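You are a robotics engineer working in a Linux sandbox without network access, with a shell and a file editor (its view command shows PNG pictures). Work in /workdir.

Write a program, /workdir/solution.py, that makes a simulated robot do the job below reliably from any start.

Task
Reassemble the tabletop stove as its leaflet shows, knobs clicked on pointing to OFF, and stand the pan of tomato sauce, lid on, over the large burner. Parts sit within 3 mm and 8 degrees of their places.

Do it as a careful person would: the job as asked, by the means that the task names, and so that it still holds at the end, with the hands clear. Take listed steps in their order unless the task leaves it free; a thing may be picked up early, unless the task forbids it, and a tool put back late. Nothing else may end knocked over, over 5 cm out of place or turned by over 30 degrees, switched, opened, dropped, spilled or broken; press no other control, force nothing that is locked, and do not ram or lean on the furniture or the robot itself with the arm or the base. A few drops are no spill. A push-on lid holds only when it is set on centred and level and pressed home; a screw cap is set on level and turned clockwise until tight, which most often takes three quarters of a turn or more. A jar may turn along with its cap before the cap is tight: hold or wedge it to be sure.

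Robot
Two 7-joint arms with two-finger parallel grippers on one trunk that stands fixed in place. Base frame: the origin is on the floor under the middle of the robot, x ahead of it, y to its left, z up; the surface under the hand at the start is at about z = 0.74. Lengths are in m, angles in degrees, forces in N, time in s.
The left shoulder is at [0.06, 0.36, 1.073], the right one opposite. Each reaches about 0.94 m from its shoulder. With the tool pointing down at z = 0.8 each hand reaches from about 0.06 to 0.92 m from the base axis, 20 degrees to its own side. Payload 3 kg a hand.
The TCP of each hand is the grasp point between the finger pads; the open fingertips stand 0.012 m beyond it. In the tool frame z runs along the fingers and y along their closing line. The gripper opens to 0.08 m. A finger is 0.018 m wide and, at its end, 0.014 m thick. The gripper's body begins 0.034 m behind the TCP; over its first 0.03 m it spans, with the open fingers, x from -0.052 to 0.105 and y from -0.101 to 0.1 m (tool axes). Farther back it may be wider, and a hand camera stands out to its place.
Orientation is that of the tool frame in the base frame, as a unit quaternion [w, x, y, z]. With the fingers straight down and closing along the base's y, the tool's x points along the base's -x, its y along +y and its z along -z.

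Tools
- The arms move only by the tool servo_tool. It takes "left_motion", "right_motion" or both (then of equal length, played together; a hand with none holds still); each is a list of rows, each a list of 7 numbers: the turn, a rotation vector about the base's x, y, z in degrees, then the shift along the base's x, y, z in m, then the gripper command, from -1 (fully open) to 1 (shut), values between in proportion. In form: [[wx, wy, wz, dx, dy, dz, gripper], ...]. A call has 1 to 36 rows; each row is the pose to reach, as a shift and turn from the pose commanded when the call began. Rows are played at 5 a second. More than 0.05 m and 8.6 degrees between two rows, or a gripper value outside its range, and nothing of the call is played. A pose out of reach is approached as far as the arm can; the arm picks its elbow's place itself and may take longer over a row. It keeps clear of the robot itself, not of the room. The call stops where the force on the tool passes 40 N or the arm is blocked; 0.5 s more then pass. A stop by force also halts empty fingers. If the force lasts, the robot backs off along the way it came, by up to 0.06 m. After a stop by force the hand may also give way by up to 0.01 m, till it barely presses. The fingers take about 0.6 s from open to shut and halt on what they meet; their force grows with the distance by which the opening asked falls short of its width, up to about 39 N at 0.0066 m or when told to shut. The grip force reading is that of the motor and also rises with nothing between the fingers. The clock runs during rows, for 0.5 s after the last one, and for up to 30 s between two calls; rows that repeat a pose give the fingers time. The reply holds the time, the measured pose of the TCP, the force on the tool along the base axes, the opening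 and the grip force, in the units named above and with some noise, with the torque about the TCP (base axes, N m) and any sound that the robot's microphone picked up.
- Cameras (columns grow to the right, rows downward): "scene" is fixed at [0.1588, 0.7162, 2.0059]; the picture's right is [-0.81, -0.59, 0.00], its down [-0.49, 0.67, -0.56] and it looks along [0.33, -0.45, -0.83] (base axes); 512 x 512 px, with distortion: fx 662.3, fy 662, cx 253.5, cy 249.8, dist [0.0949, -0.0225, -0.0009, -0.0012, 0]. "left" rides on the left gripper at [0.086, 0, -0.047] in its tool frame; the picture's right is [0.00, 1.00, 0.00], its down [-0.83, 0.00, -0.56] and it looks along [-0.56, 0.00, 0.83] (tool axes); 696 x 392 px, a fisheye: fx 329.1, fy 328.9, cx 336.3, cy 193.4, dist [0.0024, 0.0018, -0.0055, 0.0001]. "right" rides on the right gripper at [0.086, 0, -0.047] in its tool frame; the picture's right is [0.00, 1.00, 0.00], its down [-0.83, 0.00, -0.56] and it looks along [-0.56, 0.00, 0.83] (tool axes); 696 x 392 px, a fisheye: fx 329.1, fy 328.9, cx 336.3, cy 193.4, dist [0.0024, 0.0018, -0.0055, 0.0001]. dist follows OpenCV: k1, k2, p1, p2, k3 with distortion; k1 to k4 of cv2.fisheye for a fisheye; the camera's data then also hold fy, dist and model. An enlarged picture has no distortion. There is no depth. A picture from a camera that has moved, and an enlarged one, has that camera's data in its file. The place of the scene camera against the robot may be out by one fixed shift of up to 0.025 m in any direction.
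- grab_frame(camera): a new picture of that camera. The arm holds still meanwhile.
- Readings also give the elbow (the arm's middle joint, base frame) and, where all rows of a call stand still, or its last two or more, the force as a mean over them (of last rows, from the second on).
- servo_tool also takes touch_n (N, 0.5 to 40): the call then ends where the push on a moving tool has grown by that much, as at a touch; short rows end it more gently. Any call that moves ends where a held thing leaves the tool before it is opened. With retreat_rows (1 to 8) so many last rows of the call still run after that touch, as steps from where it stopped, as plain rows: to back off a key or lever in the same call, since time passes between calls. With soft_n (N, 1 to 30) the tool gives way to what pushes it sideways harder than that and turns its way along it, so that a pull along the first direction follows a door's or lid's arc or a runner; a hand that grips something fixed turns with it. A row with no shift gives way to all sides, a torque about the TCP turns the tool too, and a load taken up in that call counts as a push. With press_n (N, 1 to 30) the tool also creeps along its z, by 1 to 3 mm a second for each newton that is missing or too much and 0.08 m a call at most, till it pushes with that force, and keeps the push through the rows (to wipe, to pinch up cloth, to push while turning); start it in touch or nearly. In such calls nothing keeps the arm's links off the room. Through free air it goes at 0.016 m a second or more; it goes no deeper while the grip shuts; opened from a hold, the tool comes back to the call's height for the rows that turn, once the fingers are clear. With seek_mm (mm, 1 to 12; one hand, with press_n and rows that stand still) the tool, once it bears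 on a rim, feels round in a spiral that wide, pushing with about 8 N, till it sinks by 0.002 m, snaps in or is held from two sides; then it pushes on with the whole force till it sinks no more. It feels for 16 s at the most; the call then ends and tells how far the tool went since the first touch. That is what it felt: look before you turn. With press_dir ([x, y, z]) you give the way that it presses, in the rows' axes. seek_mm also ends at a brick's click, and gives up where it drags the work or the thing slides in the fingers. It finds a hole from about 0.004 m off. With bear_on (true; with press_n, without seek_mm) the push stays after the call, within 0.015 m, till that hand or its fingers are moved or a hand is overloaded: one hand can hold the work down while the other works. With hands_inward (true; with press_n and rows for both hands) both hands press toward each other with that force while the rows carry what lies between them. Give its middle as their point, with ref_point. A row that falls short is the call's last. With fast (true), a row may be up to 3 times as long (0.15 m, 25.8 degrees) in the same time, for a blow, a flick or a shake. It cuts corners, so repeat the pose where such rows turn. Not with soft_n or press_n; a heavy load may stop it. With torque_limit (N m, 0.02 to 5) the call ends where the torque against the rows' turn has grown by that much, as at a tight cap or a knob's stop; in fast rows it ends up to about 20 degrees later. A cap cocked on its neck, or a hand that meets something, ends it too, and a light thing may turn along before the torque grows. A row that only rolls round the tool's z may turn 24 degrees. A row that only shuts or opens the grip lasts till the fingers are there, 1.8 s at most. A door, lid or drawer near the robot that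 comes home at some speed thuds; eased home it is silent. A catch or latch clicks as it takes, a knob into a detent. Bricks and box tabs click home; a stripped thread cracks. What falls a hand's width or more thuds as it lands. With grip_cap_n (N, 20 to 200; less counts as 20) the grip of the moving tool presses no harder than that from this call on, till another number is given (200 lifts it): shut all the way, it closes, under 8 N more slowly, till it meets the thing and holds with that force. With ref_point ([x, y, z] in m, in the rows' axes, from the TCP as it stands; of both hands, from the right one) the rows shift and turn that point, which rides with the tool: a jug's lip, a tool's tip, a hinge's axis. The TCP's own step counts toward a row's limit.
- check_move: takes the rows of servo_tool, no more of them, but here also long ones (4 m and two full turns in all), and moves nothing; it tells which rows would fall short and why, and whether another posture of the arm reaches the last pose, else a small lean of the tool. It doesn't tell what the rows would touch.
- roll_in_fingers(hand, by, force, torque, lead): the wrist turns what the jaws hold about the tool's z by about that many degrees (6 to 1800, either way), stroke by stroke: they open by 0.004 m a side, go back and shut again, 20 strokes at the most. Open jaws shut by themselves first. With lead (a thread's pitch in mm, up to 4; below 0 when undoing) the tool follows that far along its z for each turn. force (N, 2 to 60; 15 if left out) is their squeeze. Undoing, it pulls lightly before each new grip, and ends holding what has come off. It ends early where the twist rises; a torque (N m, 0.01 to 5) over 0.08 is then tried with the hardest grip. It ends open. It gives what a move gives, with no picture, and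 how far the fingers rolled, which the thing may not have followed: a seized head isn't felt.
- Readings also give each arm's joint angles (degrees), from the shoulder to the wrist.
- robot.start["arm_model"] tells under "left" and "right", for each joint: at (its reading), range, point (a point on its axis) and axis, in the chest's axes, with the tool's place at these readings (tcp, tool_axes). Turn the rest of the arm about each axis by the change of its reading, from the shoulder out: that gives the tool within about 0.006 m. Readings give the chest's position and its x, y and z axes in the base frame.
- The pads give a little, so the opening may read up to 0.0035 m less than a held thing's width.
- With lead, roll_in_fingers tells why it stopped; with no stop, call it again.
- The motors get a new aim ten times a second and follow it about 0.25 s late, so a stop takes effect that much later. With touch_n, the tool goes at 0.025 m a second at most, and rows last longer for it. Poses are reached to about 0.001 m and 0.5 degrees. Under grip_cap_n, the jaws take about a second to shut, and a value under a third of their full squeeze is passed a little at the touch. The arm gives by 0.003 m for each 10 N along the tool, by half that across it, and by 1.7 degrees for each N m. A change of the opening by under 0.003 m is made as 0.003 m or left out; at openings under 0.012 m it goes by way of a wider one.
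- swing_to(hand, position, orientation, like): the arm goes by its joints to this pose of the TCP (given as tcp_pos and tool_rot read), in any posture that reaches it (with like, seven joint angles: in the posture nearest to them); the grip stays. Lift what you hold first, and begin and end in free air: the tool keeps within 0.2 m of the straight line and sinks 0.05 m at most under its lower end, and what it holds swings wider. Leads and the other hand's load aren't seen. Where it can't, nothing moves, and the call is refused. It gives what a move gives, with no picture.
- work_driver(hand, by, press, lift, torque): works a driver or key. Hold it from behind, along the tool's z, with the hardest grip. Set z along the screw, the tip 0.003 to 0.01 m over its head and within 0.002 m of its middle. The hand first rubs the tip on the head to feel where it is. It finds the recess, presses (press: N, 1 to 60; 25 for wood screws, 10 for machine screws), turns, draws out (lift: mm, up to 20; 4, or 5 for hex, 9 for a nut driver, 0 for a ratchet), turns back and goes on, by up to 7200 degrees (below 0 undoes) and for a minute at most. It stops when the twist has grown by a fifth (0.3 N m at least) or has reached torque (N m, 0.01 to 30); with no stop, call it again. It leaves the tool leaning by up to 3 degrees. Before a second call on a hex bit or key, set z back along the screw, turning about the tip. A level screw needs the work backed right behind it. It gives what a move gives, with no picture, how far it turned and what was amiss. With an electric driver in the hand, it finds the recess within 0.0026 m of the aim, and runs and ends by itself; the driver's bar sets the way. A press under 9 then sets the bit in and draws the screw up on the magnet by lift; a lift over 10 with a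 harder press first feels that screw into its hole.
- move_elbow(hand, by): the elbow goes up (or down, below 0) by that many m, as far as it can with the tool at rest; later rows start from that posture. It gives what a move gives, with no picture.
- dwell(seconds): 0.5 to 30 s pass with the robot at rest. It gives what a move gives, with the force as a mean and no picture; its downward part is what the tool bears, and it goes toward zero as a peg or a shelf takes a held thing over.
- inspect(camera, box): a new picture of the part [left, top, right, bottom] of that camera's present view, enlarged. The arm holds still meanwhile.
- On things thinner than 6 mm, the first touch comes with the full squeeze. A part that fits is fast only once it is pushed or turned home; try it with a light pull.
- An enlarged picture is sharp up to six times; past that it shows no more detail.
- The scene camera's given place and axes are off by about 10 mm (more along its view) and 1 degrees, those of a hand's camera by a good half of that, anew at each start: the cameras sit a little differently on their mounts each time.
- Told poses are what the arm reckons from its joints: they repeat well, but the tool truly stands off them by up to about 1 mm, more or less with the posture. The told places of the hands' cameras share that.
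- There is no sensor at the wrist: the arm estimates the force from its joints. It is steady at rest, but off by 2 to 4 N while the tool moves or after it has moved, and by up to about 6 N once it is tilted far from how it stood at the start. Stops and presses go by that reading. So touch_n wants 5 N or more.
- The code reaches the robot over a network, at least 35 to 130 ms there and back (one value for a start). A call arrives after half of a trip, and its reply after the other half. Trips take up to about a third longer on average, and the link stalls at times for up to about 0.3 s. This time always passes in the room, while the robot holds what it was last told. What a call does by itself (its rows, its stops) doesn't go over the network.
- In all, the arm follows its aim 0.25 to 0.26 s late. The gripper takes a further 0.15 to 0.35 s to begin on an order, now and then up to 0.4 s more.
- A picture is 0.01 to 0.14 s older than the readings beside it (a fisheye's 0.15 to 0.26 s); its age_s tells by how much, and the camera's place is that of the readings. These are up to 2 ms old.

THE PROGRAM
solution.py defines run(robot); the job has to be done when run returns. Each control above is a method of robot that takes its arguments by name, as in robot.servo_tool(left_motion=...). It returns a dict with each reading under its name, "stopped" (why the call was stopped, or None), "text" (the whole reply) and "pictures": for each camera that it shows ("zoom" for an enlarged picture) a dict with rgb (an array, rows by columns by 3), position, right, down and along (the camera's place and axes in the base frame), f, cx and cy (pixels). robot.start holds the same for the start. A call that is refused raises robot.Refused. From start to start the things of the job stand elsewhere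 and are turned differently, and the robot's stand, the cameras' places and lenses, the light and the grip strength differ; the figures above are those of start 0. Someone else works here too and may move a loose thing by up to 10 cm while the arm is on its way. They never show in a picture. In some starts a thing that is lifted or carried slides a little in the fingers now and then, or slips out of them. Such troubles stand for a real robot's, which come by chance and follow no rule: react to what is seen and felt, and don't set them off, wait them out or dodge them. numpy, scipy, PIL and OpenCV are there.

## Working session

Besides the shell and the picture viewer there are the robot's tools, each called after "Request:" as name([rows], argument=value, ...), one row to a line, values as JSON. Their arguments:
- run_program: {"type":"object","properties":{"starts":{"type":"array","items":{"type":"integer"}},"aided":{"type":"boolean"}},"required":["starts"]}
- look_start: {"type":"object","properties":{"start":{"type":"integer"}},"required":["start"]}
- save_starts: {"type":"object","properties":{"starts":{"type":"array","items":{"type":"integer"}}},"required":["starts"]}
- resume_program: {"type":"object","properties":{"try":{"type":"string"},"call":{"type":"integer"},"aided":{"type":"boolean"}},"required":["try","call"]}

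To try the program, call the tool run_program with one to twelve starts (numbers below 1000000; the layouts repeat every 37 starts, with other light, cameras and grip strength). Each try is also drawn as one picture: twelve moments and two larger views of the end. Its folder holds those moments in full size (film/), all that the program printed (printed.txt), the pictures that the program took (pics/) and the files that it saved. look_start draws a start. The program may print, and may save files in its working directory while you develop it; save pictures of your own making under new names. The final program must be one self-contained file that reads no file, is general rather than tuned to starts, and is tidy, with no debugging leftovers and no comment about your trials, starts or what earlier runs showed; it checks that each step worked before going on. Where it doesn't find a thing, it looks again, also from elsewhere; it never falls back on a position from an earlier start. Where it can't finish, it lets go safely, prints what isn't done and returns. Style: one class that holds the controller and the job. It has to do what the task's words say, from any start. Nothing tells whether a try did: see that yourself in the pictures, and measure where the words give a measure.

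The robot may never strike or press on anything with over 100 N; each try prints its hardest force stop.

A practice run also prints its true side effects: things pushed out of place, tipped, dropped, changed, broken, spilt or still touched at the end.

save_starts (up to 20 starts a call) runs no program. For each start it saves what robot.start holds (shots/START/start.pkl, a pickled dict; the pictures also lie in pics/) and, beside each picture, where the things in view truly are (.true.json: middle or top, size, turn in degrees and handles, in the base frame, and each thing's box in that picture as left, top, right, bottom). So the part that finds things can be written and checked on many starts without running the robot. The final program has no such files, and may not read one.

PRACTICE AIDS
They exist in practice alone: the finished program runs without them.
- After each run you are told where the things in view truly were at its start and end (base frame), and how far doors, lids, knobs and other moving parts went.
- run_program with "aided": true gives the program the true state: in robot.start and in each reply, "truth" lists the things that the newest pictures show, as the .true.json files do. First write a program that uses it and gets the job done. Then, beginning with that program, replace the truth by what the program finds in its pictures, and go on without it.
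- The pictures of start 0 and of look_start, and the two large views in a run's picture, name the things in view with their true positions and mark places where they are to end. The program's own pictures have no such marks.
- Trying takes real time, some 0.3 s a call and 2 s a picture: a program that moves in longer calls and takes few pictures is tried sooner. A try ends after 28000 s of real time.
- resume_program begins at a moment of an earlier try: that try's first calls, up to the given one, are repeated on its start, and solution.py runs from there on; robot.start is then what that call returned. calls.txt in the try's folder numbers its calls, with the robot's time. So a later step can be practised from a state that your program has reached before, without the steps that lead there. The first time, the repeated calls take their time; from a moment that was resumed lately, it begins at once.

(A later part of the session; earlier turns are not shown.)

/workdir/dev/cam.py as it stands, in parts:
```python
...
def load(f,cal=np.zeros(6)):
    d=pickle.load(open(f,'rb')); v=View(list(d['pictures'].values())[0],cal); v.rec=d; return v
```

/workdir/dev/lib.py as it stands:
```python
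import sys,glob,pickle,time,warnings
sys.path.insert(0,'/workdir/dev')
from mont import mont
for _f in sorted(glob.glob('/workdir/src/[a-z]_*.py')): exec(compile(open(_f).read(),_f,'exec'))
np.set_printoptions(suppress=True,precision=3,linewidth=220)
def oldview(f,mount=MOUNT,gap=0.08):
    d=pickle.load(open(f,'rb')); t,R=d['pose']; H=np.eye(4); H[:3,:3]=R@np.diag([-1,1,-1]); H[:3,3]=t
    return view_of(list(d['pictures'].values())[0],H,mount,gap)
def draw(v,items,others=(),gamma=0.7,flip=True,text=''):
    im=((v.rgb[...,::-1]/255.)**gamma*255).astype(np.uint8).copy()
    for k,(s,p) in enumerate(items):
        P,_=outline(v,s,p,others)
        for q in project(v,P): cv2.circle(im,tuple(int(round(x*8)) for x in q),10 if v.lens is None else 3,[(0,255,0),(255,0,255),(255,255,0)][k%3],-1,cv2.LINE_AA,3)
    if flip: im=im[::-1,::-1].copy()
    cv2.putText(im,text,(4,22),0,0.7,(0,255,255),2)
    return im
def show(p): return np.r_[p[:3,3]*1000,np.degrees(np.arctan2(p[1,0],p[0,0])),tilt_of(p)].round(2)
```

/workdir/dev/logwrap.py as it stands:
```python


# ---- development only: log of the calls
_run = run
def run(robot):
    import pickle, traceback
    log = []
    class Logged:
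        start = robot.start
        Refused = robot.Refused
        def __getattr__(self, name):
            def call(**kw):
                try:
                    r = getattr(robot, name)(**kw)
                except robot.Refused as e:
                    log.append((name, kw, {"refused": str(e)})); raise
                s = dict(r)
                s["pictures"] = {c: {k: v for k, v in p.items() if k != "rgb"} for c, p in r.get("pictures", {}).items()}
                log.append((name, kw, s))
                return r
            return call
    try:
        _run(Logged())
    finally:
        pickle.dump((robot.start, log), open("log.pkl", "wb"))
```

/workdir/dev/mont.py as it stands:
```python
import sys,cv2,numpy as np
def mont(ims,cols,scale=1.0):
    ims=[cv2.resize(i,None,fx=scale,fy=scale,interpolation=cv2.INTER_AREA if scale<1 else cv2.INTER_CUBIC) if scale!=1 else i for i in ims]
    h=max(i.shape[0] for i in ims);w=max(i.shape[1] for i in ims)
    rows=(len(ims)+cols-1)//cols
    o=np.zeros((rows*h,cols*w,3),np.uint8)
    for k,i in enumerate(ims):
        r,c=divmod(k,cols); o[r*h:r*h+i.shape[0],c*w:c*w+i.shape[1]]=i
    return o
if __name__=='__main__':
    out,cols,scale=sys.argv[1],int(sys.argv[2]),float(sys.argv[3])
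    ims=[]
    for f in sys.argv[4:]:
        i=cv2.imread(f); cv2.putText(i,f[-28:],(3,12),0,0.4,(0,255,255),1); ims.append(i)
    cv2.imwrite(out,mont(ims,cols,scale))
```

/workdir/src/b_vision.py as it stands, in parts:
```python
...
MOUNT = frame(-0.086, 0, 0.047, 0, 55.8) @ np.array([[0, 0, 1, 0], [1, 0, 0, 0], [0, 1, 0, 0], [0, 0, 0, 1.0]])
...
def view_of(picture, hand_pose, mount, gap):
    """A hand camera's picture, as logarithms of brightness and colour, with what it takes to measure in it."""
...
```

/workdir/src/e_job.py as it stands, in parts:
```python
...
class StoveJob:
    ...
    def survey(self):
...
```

Request:
run_program(starts=[111,112,113])

```text
start 111: the program ran to its end; ended at 84 s after 40 calls; force stops 0; side effects: none; picture: runs/009_start111/film.png
truly, at the start (base frame, m): tabletop stove middle [0.613, -0.115, 0.779], turned -94.0 degrees; mixer tube middle [0.781, 0.072, 0.755], turned -96.0 degrees; large burner crown middle [0.707, 0.379, 0.749], turned -98.0 degrees; large flame cap middle [0.804, -0.128, 0.745], turned -94.0 degrees; pan stand middle [0.607, 0.212, 0.766], turned -79.0 degrees; mixer tube middle [0.803, -0.055, 0.755], turned -60.0 degrees; medium burner crown middle [0.914, 0.283, 0.749], turned -129.0 degrees; medium flame cap middle [0.785, -0.228, 0.745], turned -79.0 degrees; pan stand middle [0.762, 0.194, 0.766], turned -84.0 degrees; mixer tube middle [0.788, 0.001, 0.755], turned -116.0 degrees; small burner crown middle [0.85, 0.411, 0.749], turned -57.0 degrees; small flame cap middle [0.821, -0.312, 0.745], turned -98.0 degrees; pan stand middle [0.495, 0.39, 0.766], turned -82.0 degrees; small sauce pan middle [0.841, -0.489, 0.762], turned -96.0 degrees; pan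 lid middle [0.671, -0.462, 0.759], turned -91.0 degrees; control knob middle [0.49, -0.383, 0.752], turned -80.0 degrees
truly, at the end (base frame, m): tabletop stove middle [0.613, -0.115, 0.779], turned -94.0 degrees; mixer tube middle [0.781, 0.072, 0.755], turned -96.0 degrees; large burner crown middle [0.707, 0.379, 0.749], turned -98.0 degrees; large flame cap middle [0.804, -0.128, 0.745], turned -94.0 degrees; pan stand middle [0.607, 0.212, 0.766], turned -79.0 degrees; mixer tube middle [0.803, -0.055, 0.755], turned -60.0 degrees; medium burner crown middle [0.914, 0.283, 0.749], turned -129.0 degrees; medium flame cap middle [0.785, -0.228, 0.745], turned -79.0 degrees; pan stand middle [0.762, 0.194, 0.766], turned -84.0 degrees; mixer tube middle [0.788, 0.001, 0.755], turned -116.0 degrees; small burner crown middle [0.85, 0.411, 0.749], turned -57.0 degrees; small flame cap middle [0.821, -0.312, 0.745], turned -98.0 degrees; pan stand middle [0.495, 0.39, 0.766], turned -82.0 degrees; small sauce pan middle [0.841, -0.489, 0.762], turned -96.0 degrees; pan lid middle [0.671, -0.462, 0.759], turned -91.0 degrees; control knob middle [0.49, -0.383, 0.752], turned -80.0 degrees
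stove 1.5712461 [ 0.61  -0.115  0.79  -3.     0.   ]
right calibrated [1.31 0.75 4.64] [ 0.07 -0.18  0.1 ] [ 0.613  -0.1151  0.7903 -3.9317 -0.0177] 0.43 [np.float64(0.88), np.float64(0.88), np.float64(0.87), np.float64(0.87), np.float64(0.86), np.float64(0.85)]
left calibrated [ 1.08  6.19 -2.38] [-0.43  0.13 -0.31] [ 0.6133 -0.1153  0.7903 -3.9068 -0.0337] 0.44 [np.float64(0.84), np.float64(0.81), np.float64(0.85), np.float64(0.82), np.float64(0.79), np.float64(0.81)]

start 112: the program ran to its end; ended at 83 s after 40 calls; force stops 0; side effects: none; picture: runs/009_start112/film.png
truly, at the start (base frame, m): tabletop stove middle [0.587, -0.126, 0.779], turned -90.0 degrees; mixer tube middle [0.737, 0.037, 0.755], turned -78.0 degrees; large burner crown middle [0.714, 0.334, 0.749], turned -74.0 degrees; large flame cap middle [0.788, -0.137, 0.745], turned -103.0 degrees; pan stand middle [0.611, 0.186, 0.766], turned -84.0 degrees; mixer tube middle [0.782, 0.076, 0.755], turned -111.0 degrees; medium burner crown middle [0.905, 0.33, 0.749], turned -125.0 degrees; medium flame cap middle [0.77, -0.238, 0.745], turned -71.0 degrees; pan stand middle [0.833, 0.191, 0.766], turned -69.0 degrees; mixer tube middle [0.825, -0.066, 0.755], turned -92.0 degrees; small burner crown middle [0.739, 0.434, 0.749], turned -54.0 degrees; small flame cap middle [0.794, -0.308, 0.745], turned -90.0 degrees; pan stand middle [0.568, 0.349, 0.766], turned -88.0 degrees; small sauce pan middle [0.881, -0.492, 0.762], turned -107.0 degrees; pan lid middle [0.684, -0.444, 0.759], turned -92.0 degrees; control knob middle [0.552, -0.39, 0.752], turned -47.0 degrees
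truly, at the end (base frame, m): tabletop stove middle [0.587, -0.126, 0.779], turned -90.0 degrees; mixer tube middle [0.737, 0.037, 0.755], turned -78.0 degrees; large burner crown middle [0.714, 0.334, 0.749], turned -74.0 degrees; large flame cap middle [0.788, -0.137, 0.745], turned -103.0 degrees; pan stand middle [0.611, 0.186, 0.766], turned -84.0 degrees; mixer tube middle [0.782, 0.076, 0.755], turned -111.0 degrees; medium burner crown middle [0.905, 0.33, 0.749], turned -125.0 degrees; medium flame cap middle [0.77, -0.238, 0.745], turned -71.0 degrees; pan stand middle [0.833, 0.191, 0.766], turned -69.0 degrees; mixer tube middle [0.825, -0.066, 0.755], turned -92.0 degrees; small burner crown middle [0.739, 0.434, 0.749], turned -54.0 degrees; small flame cap middle [0.794, -0.308, 0.745], turned -90.0 degrees; pan stand middle [0.568, 0.349, 0.766], turned -88.0 degrees; small sauce pan middle [0.881, -0.492, 0.762], turned -107.0 degrees; pan lid middle [0.684, -0.444, 0.759], turned -92.0 degrees; control knob middle [0.552, -0.39, 0.752], turned -47.0 degrees
stove 1.646246 [ 0.59  -0.125  0.79   0.     0.   ]
right calibrated [-1.09 -3.52  1.5 ] [-0.08 -0.42  0.13] [ 0.5861 -0.1262  0.7897  0.4878  0.1481] 0.6 [np.float64(0.77), np.float64(0.74), np.float64(0.76), np.float64(0.78), np.float64(0.74), np.float64(0.73)]
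left calibrated [-4.7   4.97 -2.67] [-0.2  -0.12 -0.25] [ 0.5878 -0.1261  0.7901  0.5542 -0.1397] 0.47 [np.float64(0.88), np.float64(0.84), np.float64(0.88), np.float64(0.84), np.float64(0.81), np.float64(0.86)]

start 113: the program ran to its end; ended at 86 s after 40 calls; force stops 0; side effects: none; picture: runs/009_start113/film.png
truly, at the start (base frame, m): tabletop stove middle [0.59, -0.111, 0.779], turned -94.0 degrees; mixer tube middle [0.835, 0.016, 0.755], turned -121.0 degrees; large burner crown middle [0.662, 0.382, 0.749], turned -80.0 degrees; large flame cap middle [0.788, -0.114, 0.745], turned -81.0 degrees; pan stand middle [0.604, 0.217, 0.766], turned -97.0 degrees; mixer tube middle [0.753, -0.002, 0.755], turned -55.0 degrees; medium burner crown middle [0.878, 0.308, 0.749], turned -128.0 degrees; medium flame cap middle [0.811, -0.207, 0.745], turned -112.0 degrees; pan stand middle [0.83, 0.184, 0.766], turned -83.0 degrees; mixer tube middle [0.795, 0.06, 0.755], turned -57.0 degrees; small burner crown middle [0.82, 0.434, 0.749], turned -52.0 degrees; small flame cap middle [0.755, -0.294, 0.745], turned -106.0 degrees; pan stand middle [0.542, 0.388, 0.766], turned -94.0 degrees; small sauce pan middle [0.894, -0.491, 0.762], turned -114.0 degrees; pan lid middle [0.681, -0.485, 0.759], turned -83.0 degrees; control knob middle [0.499, -0.381, 0.752], turned -57.0 degrees
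truly, at the end (base frame, m): tabletop stove middle [0.59, -0.111, 0.779], turned -94.0 degrees; mixer tube middle [0.835, 0.016, 0.755], turned -121.0 degrees; large burner crown middle [0.662, 0.382, 0.749], turned -80.0 degrees; large flame cap middle [0.788, -0.114, 0.745], turned -81.0 degrees; pan stand middle [0.604, 0.217, 0.766], turned -97.0 degrees; mixer tube middle [0.753, -0.002, 0.755], turned -55.0 degrees; medium burner crown middle [0.878, 0.308, 0.749], turned -128.0 degrees; medium flame cap middle [0.811, -0.207, 0.745], turned -112.0 degrees; pan stand middle [0.83, 0.184, 0.766], turned -83.0 degrees; mixer tube middle [0.795, 0.06, 0.755], turned -57.0 degrees; small burner crown middle [0.82, 0.434, 0.749], turned -52.0 degrees; small flame cap middle [0.755, -0.294, 0.745], turned -106.0 degrees; pan stand middle [0.542, 0.388, 0.766], turned -94.0 degrees; small sauce pan middle [0.894, -0.491, 0.762], turned -114.0 degrees; pan lid middle [0.681, -0.485, 0.759], turned -83.0 degrees; control knob middle [0.499, -0.381, 0.752], turned -57.0 degrees
stove 1.644461 [ 0.59  -0.115  0.79  -3.     0.   ]
right calibrated [ 3.56  1.12 -0.28] [ 0.1  -0.33 -0.18] [ 0.5904 -0.1113  0.7909 -4.0066 -0.0339] 0.53 [np.float64(0.87), np.float64(0.86), np.float64(0.88), np.float64(0.86), np.float64(0.84), np.float64(0.85)]
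left calibrated [-3.23  1.88  0.74] [-0.11  0.47 -0.15] [ 0.5907 -0.1111  0.7901 -3.8691 -0.0672] 0.39 [np.float64(0.87), np.float64(0.85), np.float64(0.86), np.float64(0.83), np.float64(0.83), np.float64(0.83)]
```

```bash
cd /workdir; ls runs; tail -n 3 runs/009*/calls.txt
```

```text
003_start0
004_start0
005_start1
006_start1
007_start1
008_start27
009_start111
009_start112
009_start113
==> runs/009_start111/calls.txt <==
38 78.9 s inspect
39 83.6 s servo_tool
40 83.7 s inspect

==> runs/009_start112/calls.txt <==
38 78.6 s inspect
39 83.3 s servo_tool
40 83.4 s inspect

==> runs/009_start113/calls.txt <==
38 81.4 s inspect
39 86.1 s servo_tool
40 86.2 s inspect
```

```bash
cd /workdir; cat >> dev/lib.py <<'E'
def survey_of(d):
    s=pickle.load(open(d+'/survey.pkl','rb')); V=[]
    for h in s['views']:
        for v in s['views'][h]:
            v.image=view_of(dict(rgb=v.rgb,f=1,cx=0,cy=0),v.hand,MOUNT,0.08).image; V.append(v)
    return V,s
E
cat > dev/t_view.py <<'E'
from lib import *
V,s=survey_of('runs/009_start112')
ims=[v.rgb[::-1,::-1,::-1] for v in V]
cv2.imwrite('view/a.png',mont(ims,3,0.85))
ims=[]
for v in (V[1],V[5]):
    for c,(lo,hi) in enumerate(((2.5,5.5),(-0.2,1.8),(-0.2,1.2))):
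        ims.append(cv2.applyColorMap((np.clip((v.image[::-1,::-1,c]-lo)/(hi-lo),0,1)*255).astype(np.uint8),cv2.COLORMAP_TURBO))
cv2.imwrite('view/b.png',mont(ims,3,0.85))
E
python3 dev/t_view.py
```

```text
(no output)
```

View /workdir/view/a.png

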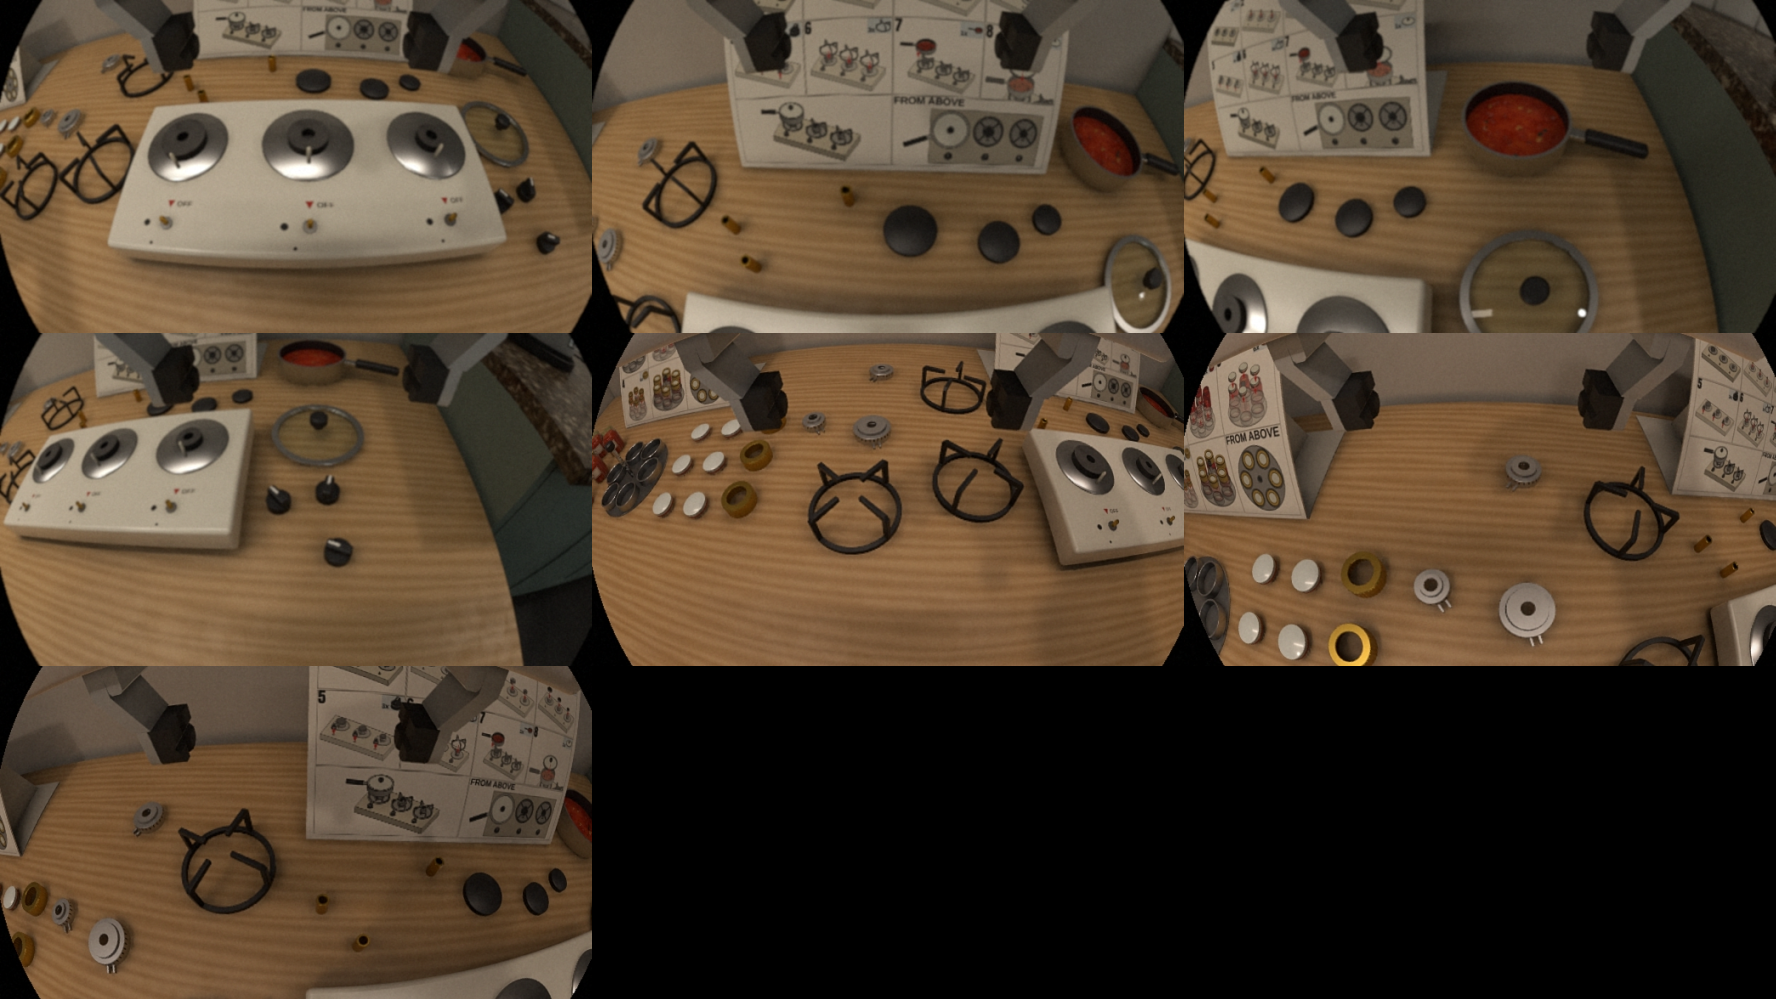

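View /workdir/view/b.png

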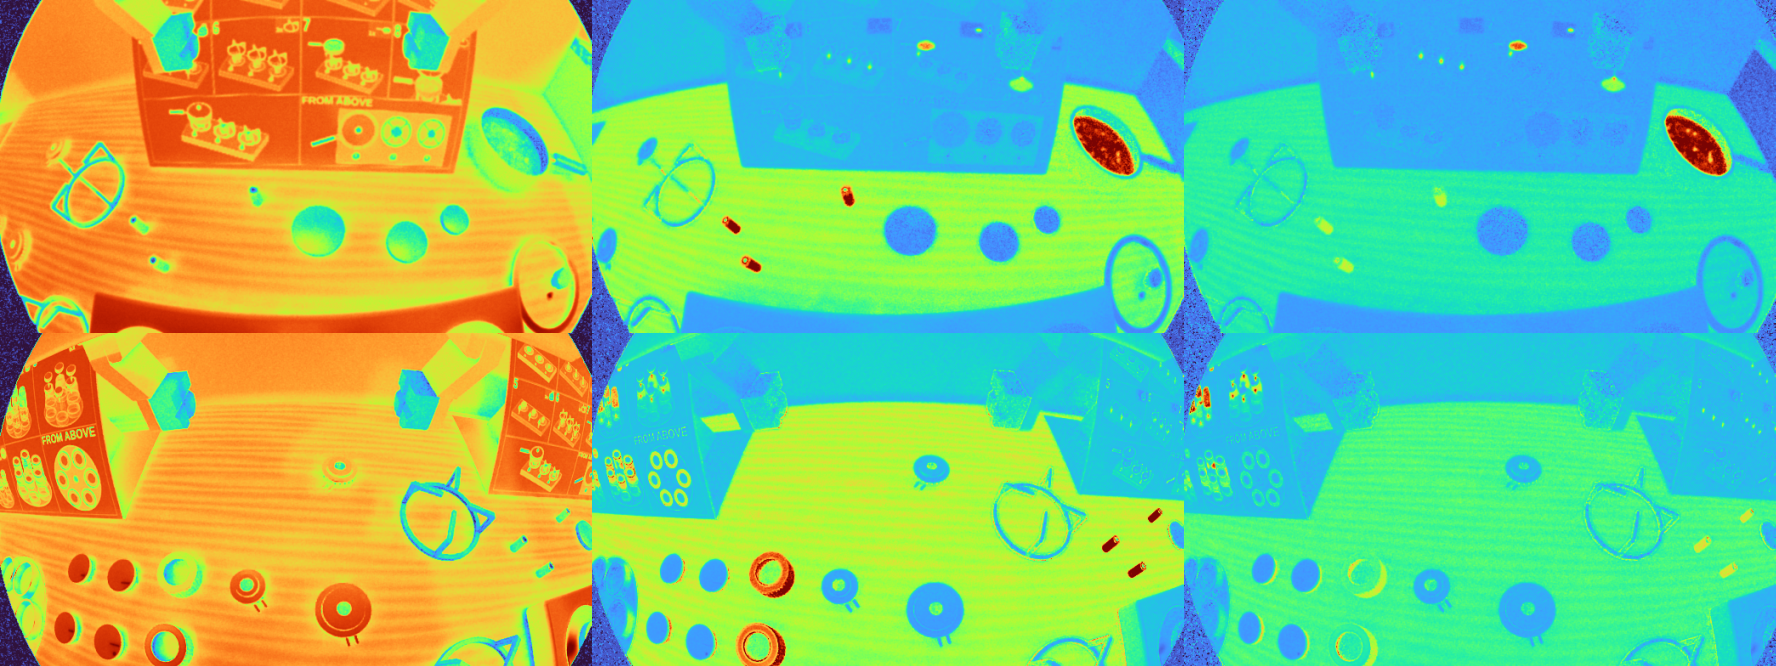

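```bash
cd /workdir && ls . src dev runs && cat dev/build.sh && cat src/a_geometry.py
```

```text
.:
dev
pics
runs
shots
solution.py
src
start0
view

dev:
ba.py
base.py
build.sh
cam.py
conv.py
geo1.py
geo2.py
geo3.py
geo4.py
lib.py
logwrap.py
mont.py
mount1_left.pkl
mount1_right.pkl
mountref1_left.pkl
mountref1_right.pkl
shape.py
t_ba.py
t_cal.py
t_fit.py
t_ik.py
t_shape.py
t_shape2.py
t_stove.py
t_view.py
truth.py

runs:
003_start0
004_start0
005_start1
006_start1
007_start1
008_start27
009_start111
009_start112
009_start113

src:
a_geometry.py
b_vision.py
c_room.py
d_find.py
e_job.py
#!/bin/bash
cd /workdir; cat src/[a-z]_*.py > solution.py; [ "$1" = clean ] || cat dev/logwrap.py >> solution.py; python3 -c "import ast;ast.parse(open('solution.py').read())"; wc -l solution.py
"""Reassemble the tabletop stove as its leaflet shows and stand the lidded pan over the large burner.

Every part is found and measured with the hand cameras, by fitting the outline of its shape to
the pictures. Poses are 4 x 4 matrices in the base frame; lengths are in m, angles in degrees.
A hand's frame sits at its TCP, with z toward the wrist, y along the closing line and the camera
on its -x side. A stance is a hand's pose as (x, y, z, yaw, pitch).
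"""
from itertools import pairwise
from types import SimpleNamespace as Record

import cv2
import numpy as np
from numpy.linalg import inv, norm
from scipy.optimize import least_squares
from scipy.spatial.transform import Rotation

MM = 0.001
TABLE = 0.74
HANDS = ("left", "right")


# ---------------------------------------------------------------- poses

def frame(x=0.0, y=0.0, z=0.0, yaw=0.0, pitch=0.0):
    """The pose, or array of poses, turned by yaw about z and then by pitch about its own y."""
    x, y, z, yaw, pitch = np.broadcast_arrays(x, y, z, np.radians(yaw), np.radians(pitch))
    c, s, cp, sp, zero = np.cos(yaw), np.sin(yaw), np.cos(pitch), np.sin(pitch), np.zeros(x.shape)
    rows = [c * cp, -s, c * sp, x, s * cp, c, s * sp, y, -sp, zero, cp, z, zero, zero, zero, zero + 1]
    return np.stack(rows, -1).reshape(x.shape + (4, 4))


def stance_of(pose):
    yaw = np.arctan2(-pose[..., 0, 1], pose[..., 1, 1])
    pitch = np.arctan2(-pose[..., 2, 0], pose[..., 2, 2])
    return np.concatenate([pose[..., :3, 3], np.degrees(np.stack([yaw, pitch], -1))], -1)


def frame_of(stance):
    return frame(*np.moveaxis(stance, -1, 0))


def twisted(twist):
    """The pose given by a shift and a rotation vector (radians)."""
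    pose = frame(*twist[:3])
    pose[:3, :3] = Rotation.from_rotvec(twist[3:]).as_matrix()
    return pose


def twist_of(pose):
    return np.r_[pose[:3, 3], Rotation.from_matrix(pose[:3, :3]).as_rotvec()]


def apply(pose, points):
    """The points as placed by a pose, or by each of an array of poses."""
    shift = pose[:3, 3] if pose.ndim == 2 else pose[..., None, :3, 3]
    return points @ np.swapaxes(pose[..., :3, :3], -1, -2) + shift


def unit(vectors):
    return vectors / (norm(vectors, axis=-1, keepdims=True) + 1e-12)


def wrap(angle, period=360):
    return (angle + period / 2) % period - period / 2


def tilt_of(pose):
    return np.degrees(np.arccos(np.clip(pose[2, 2], -1, 1)))


# ---------------------------------------------------------------- shapes (their measures in mm)

def ring(radius, z, bore=0.0, top=None, at=(0, 0), marked=False):
    """An upright cylinder, cone or tube. The edges of a marked solid show inside the outline too."""
    return Record(radius=radius * MM, top=(top or radius) * MM, bore=bore * MM, z=np.multiply(z, MM),
                  pose=frame(at[0] * MM, at[1] * MM), marked=marked)


def bar(x, y, z, turn=0.0, marked=False):
    return Record(radius=None, x=np.multiply(x, MM), y=np.multiply(y, MM), z=np.multiply(z, MM),
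                  pose=frame(yaw=turn), marked=marked)


def both_sides(x, y, z, **options):
    return [bar(x, y, z, **options), bar(x, (-y[1], -y[0]), z, **options)]


def crown_shape(r):
    return [ring(r, (0, 14), bore=7.7, marked=True), ring(r - 6.9, (14, 18.6), bore=7.7, top=r - 7.8, marked=True),
            *both_sides((-r - 8.7, 1 - r), (3.3, 6.1), (0, 5.3), marked=True)]


def burner_shape(r, y):
    return [ring(52.4, (1.6, 1.6), at=(BURNER_X, y), marked=True),
            ring(r - 2.05, (4.1, 15.1), bore=7.4, at=(BURNER_X, y), marked=True),
            ring(2.25, (3.7, 27.5), at=(BURNER_X - r - 5.5, y), marked=True)]


def spindle_shape(y):
    return [ring(7, (1.6, 1.6), at=(SPINDLE_X, y), marked=True), ring(2.92, (1.6, 13), at=(SPINDLE_X, y), marked=True),
            ring(3.85, (0, 0), at=(-74.1, y + 23.9), marked=True), ring(1.7, (0, 0), at=(-95.85, y + 13.5), marked=True)]


def hand_shape(gap):
    half = gap / MM / 2
    return [*both_sides((-9, 9), (half, half + 14), (-12, 0)), *both_sides((-10, 10), (half, half + 19), (0, 14)),
            *both_sides((-11, 11), (half, half + 27), (14, 34)),
            bar((-22, 22), (-102, 102), (34, 70)), bar((-30, 30), (-102, 102), (70, 110)),
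            bar((30, 55), (-20, 20), (46, 88)), ring(21, (47, 92), at=(-97, 0)), ring(48, (110, 250))]


# The stove's frame lies in the middle of its top, with x toward its rear.
STOVE_HEIGHT = 50 * MM
BURNER_X, SPINDLE_X = 28, -74
SIZES = {"large": (30, 145), "medium": (25, 0), "small": (20, -145)}  # radius of the crown, y of the burner
BURNERS = {size: burner_shape(r, y) for size, (r, y) in SIZES.items()}
SPINDLES = {size: spindle_shape(y) for size, (r, y) in SIZES.items()}
FITTINGS = [solid for size in SIZES for solid in BURNERS[size] + SPINDLES[size]]
STOVE = [bar((-105, 105), (-220, 220), (-50, 0))] + FITTINGS

# A part's frame lies in the middle of its underside.
SHAPES = {
    "tube": [ring(6.95, (0.1, 29.2), bore=4.4, marked=True)],
    **{f"{size} crown": crown_shape(r) for size, (r, _) in SIZES.items()},
    **{f"{size} cap": [ring(r - 0.17, (0, 8.5))] for size, (r, _) in SIZES.items()},
    "knob": [ring(15.9, (0, 12.15)), bar((-14.25, 14.25), (-5.5, 5.5), (12.15, 23.5)),
             bar((0, 13.1), (-1.6, 1.6), (25, 25), marked=True)],
    "stand": [ring(60.35, (0, 6.9), bore=53.7)] + [
        bar(x, (-2.8, 2.8), z, turn) for turn in (45, 135, 225, 315)
        for x, z in (((54.6, 61), (6.9, 47)), ((18.4, 57.4), (44.4, 51)))],
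    "pan": [ring(70.95, (21.4, 44.5), bore=66.7, marked=True), ring(68, (0, 21.4), top=70.95),
            bar((71, 91.5), (-8, 8), (35, 36.5)), bar((91.5, 178.7), (-9, 9), (28, 41))],
    "lid": [ring(71.55, (4.2, 8.1), bore=62.2), ring(13.75, (25.2, 36.8))],
}


def edges(solids, eye=None, spacing=2 * MM):
    """Points along the edges of the solids, their tangents, and whether they are marked."""
    points, tangents, marked = [], [], []
    for solid in solids:
        lines, circles = [], []
        if solid.radius:
            circles = [(solid.radius, solid.z[0]), (solid.top, solid.z[1])]
            circles += [(solid.bore, z) for z in solid.z if solid.bore]
            if eye is not None:
                x, y, _ = apply(inv(solid.pose), eye)
                spread = np.arccos(min(1, solid.radius / np.hypot(x, y)))
                for angle in np.arctan2(y, x) + np.array([-spread, spread]):
                    lines.append([(r * np.cos(angle), r * np.sin(angle), z) for r, z in circles[:2]])
        else:
            lines += [[(x, y, z) for x in solid.x] for y in solid.y for z in solid.z]
            lines += [[(x, y, z) for y in solid.y] for x in solid.x for z in solid.z]
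            lines += [[(x, y, z) for z in solid.z] for x in solid.x for y in solid.y]
        own = []
        for r, z in dict.fromkeys(circles):
            angle = np.linspace(0, 2 * np.pi, int(np.clip(2 * np.pi * r / spacing, 20, 96)), endpoint=False)
            c, s = np.cos(angle), np.sin(angle)
            own.append(np.c_[r * c, r * s, z + 0 * c, -s, c, 0 * c])
        for start, end in np.array(lines):
            count = min(int(norm(end - start) / spacing + 0.5), 24)
            steps = (np.arange(count)[:, None] + 0.5) / max(count, 1)
            own.append(np.c_[start + steps * (end - start), np.tile(unit(end - start), (count, 1))])
        own = np.vstack(own)
        points.append(apply(solid.pose, own[:, :3]))
        tangents.append(own[:, 3:] @ solid.pose[:3, :3].T)
        marked.append(np.full(len(own), solid.marked))
    return np.vstack(points), np.vstack(tangents), np.concatenate(marked)


def first_hit(solids, eye, points):
    """How far the rays from the eye through the points run before they meet a solid."""
    def slab(start, way, limits):
        return np.sort([(limits[0] - start) / way, (limits[1] - start) / way], 0)

    def disc(start, way, radius):
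        a, b = (way[:, :2] ** 2).sum(1), way[:, :2] @ start[:2]
        square = b * b - a * (start[:2] @ start[:2] - radius ** 2)
        root = np.sqrt(np.maximum(square, 0))
        return np.where(square > 0, [(-b - root) / a, (root - b) / a], [[np.inf], [-np.inf]])

    rays, nearest = unit(points - eye), np.full(len(points), np.inf)
    for solid in solids:
        start, way = (eye - solid.pose[:3, 3]) @ solid.pose[:3, :3], rays @ solid.pose[:3, :3] + 1e-12
        spans = [slab(start[2], way[:, 2], solid.z)]
        if solid.radius:
            spans.append(disc(start, way, min(solid.radius, solid.top)))
        else:
            spans += [slab(start[0], way[:, 0], solid.x), slab(start[1], way[:, 1], solid.y)]
        enter, leave = np.max(spans, 0)[0], np.min(spans, 0)[1]
        if solid.radius and solid.bore:
            into, out = disc(start, way, solid.bore)
            enter = np.where((into < enter) & (enter < out), out, enter)
        nearest = np.minimum(nearest, np.where((0 < enter) & (enter <= leave), enter, np.inf))
    return nearest


def skin(solids, spacing):
    """Points that cover the undersides and flanks of the solids."""
    points = []
    for solid in solids:
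        limits = [(-solid.radius, solid.radius)] * 2 if solid.radius else [solid.x, solid.y]
        step = spacing * (1 + solid.z[0] / 0.04) if solid.z[0] > 0 else spacing
        axes = [np.linspace(low, high, int((high - low) / step) + 2) for low, high in [*limits, solid.z]]
        grid = np.stack(np.meshgrid(*axes, indexing="ij"), -1)
        outer = np.ones(grid.shape[:3], bool)
        outer[1:-1, 1:-1, 1:] = False
        own = grid[outer]
        if solid.radius:
            own[:, :2] = unit(own[:, :2]) * abs(own[:, :2]).max(1, keepdims=True)
        points.append(apply(solid.pose, own))
    return np.vstack(points)


# ---------------------------------------------------------------- the arms

SHOULDERS = {"left": np.array([0.06, 0.36, 1.073]), "right": np.array([0.06, -0.36, 1.073])}
WRIST_TURN = {"left": (-209, 119), "right": (-119, 209)}  # of the hand's yaw against the forearm
UPPER_ARM, FOREARM, FOREARM_BEND = 0.3266, 0.3928, np.radians(12)


def posture(hand, poses):
    """How the arm takes these poses with its elbow up.

    Gives the hand's yaw counted the way the wrist turns, the elbow's place, and the slack: the
    least distance from a limit of the arm, in steps of 10 mm or 8 degrees.
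    """
    shoulder, up, stance = SHOULDERS[hand], poses[..., :3, 2], stance_of(poses)
    flange = poses[..., :3, 3] + 0.207 * up
    offset = unit((flange - shoulder) * [1, 1, 0])
    upright = abs(stance[..., 4]) < 3
    for _ in range(6):
        wrist = flange - 0.088 * offset - shoulder
        reach, level = norm(wrist, axis=-1), unit(wrist * [1, 1, 0])
        bend = np.arccos(np.clip((reach ** 2 + FOREARM ** 2 - UPPER_ARM ** 2) / (2 * reach * FOREARM), -1, 1))
        slope = (np.arcsin(wrist[..., 2] / reach) - bend)[..., None]
        forearm = level * np.cos(slope - FOREARM_BEND) + np.sin(slope - FOREARM_BEND) * [0, 0, 1]
        along = (forearm * up).sum(-1)
        offset = np.where(upright[..., None], level, unit(forearm - along[..., None] * up))
    elbow = shoulder + wrist - FOREARM * (level * np.cos(slope) + np.sin(slope) * [0, 0, 1])
    low, high = WRIST_TURN[hand]
    middle = (low + high) / 2
    turn = -np.degrees(np.arctan2((offset * poses[..., :3, 1]).sum(-1), (offset * poses[..., :3, 0]).sum(-1)))
    turn = middle + wrap(turn - middle)
    heading = np.degrees(np.arctan2(level[..., 1], level[..., 0])) + turn
    kink = np.where(upright, 90, np.degrees(np.arccos(np.clip(-along, -1, 1))))
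    outward = np.where((offset * level).sum(-1) > 0.2, np.inf, -1)
    slack = np.min([(0.712 - reach) / 0.01, (reach - 0.235) / 0.01, (high - 4 - turn) / 8, (turn - low - 4) / 8,
                    (kink - 22) / 8, outward], 0)
    return Record(yaw=heading + wrap(stance[..., 3] - heading), elbow=elbow, slack=slack, turn=turn, kink=kink, reach=reach)


def stance_for(hand, pose):
    stance = stance_of(pose)
    stance[..., 3] = posture(hand, pose).yaw
    return stance
```

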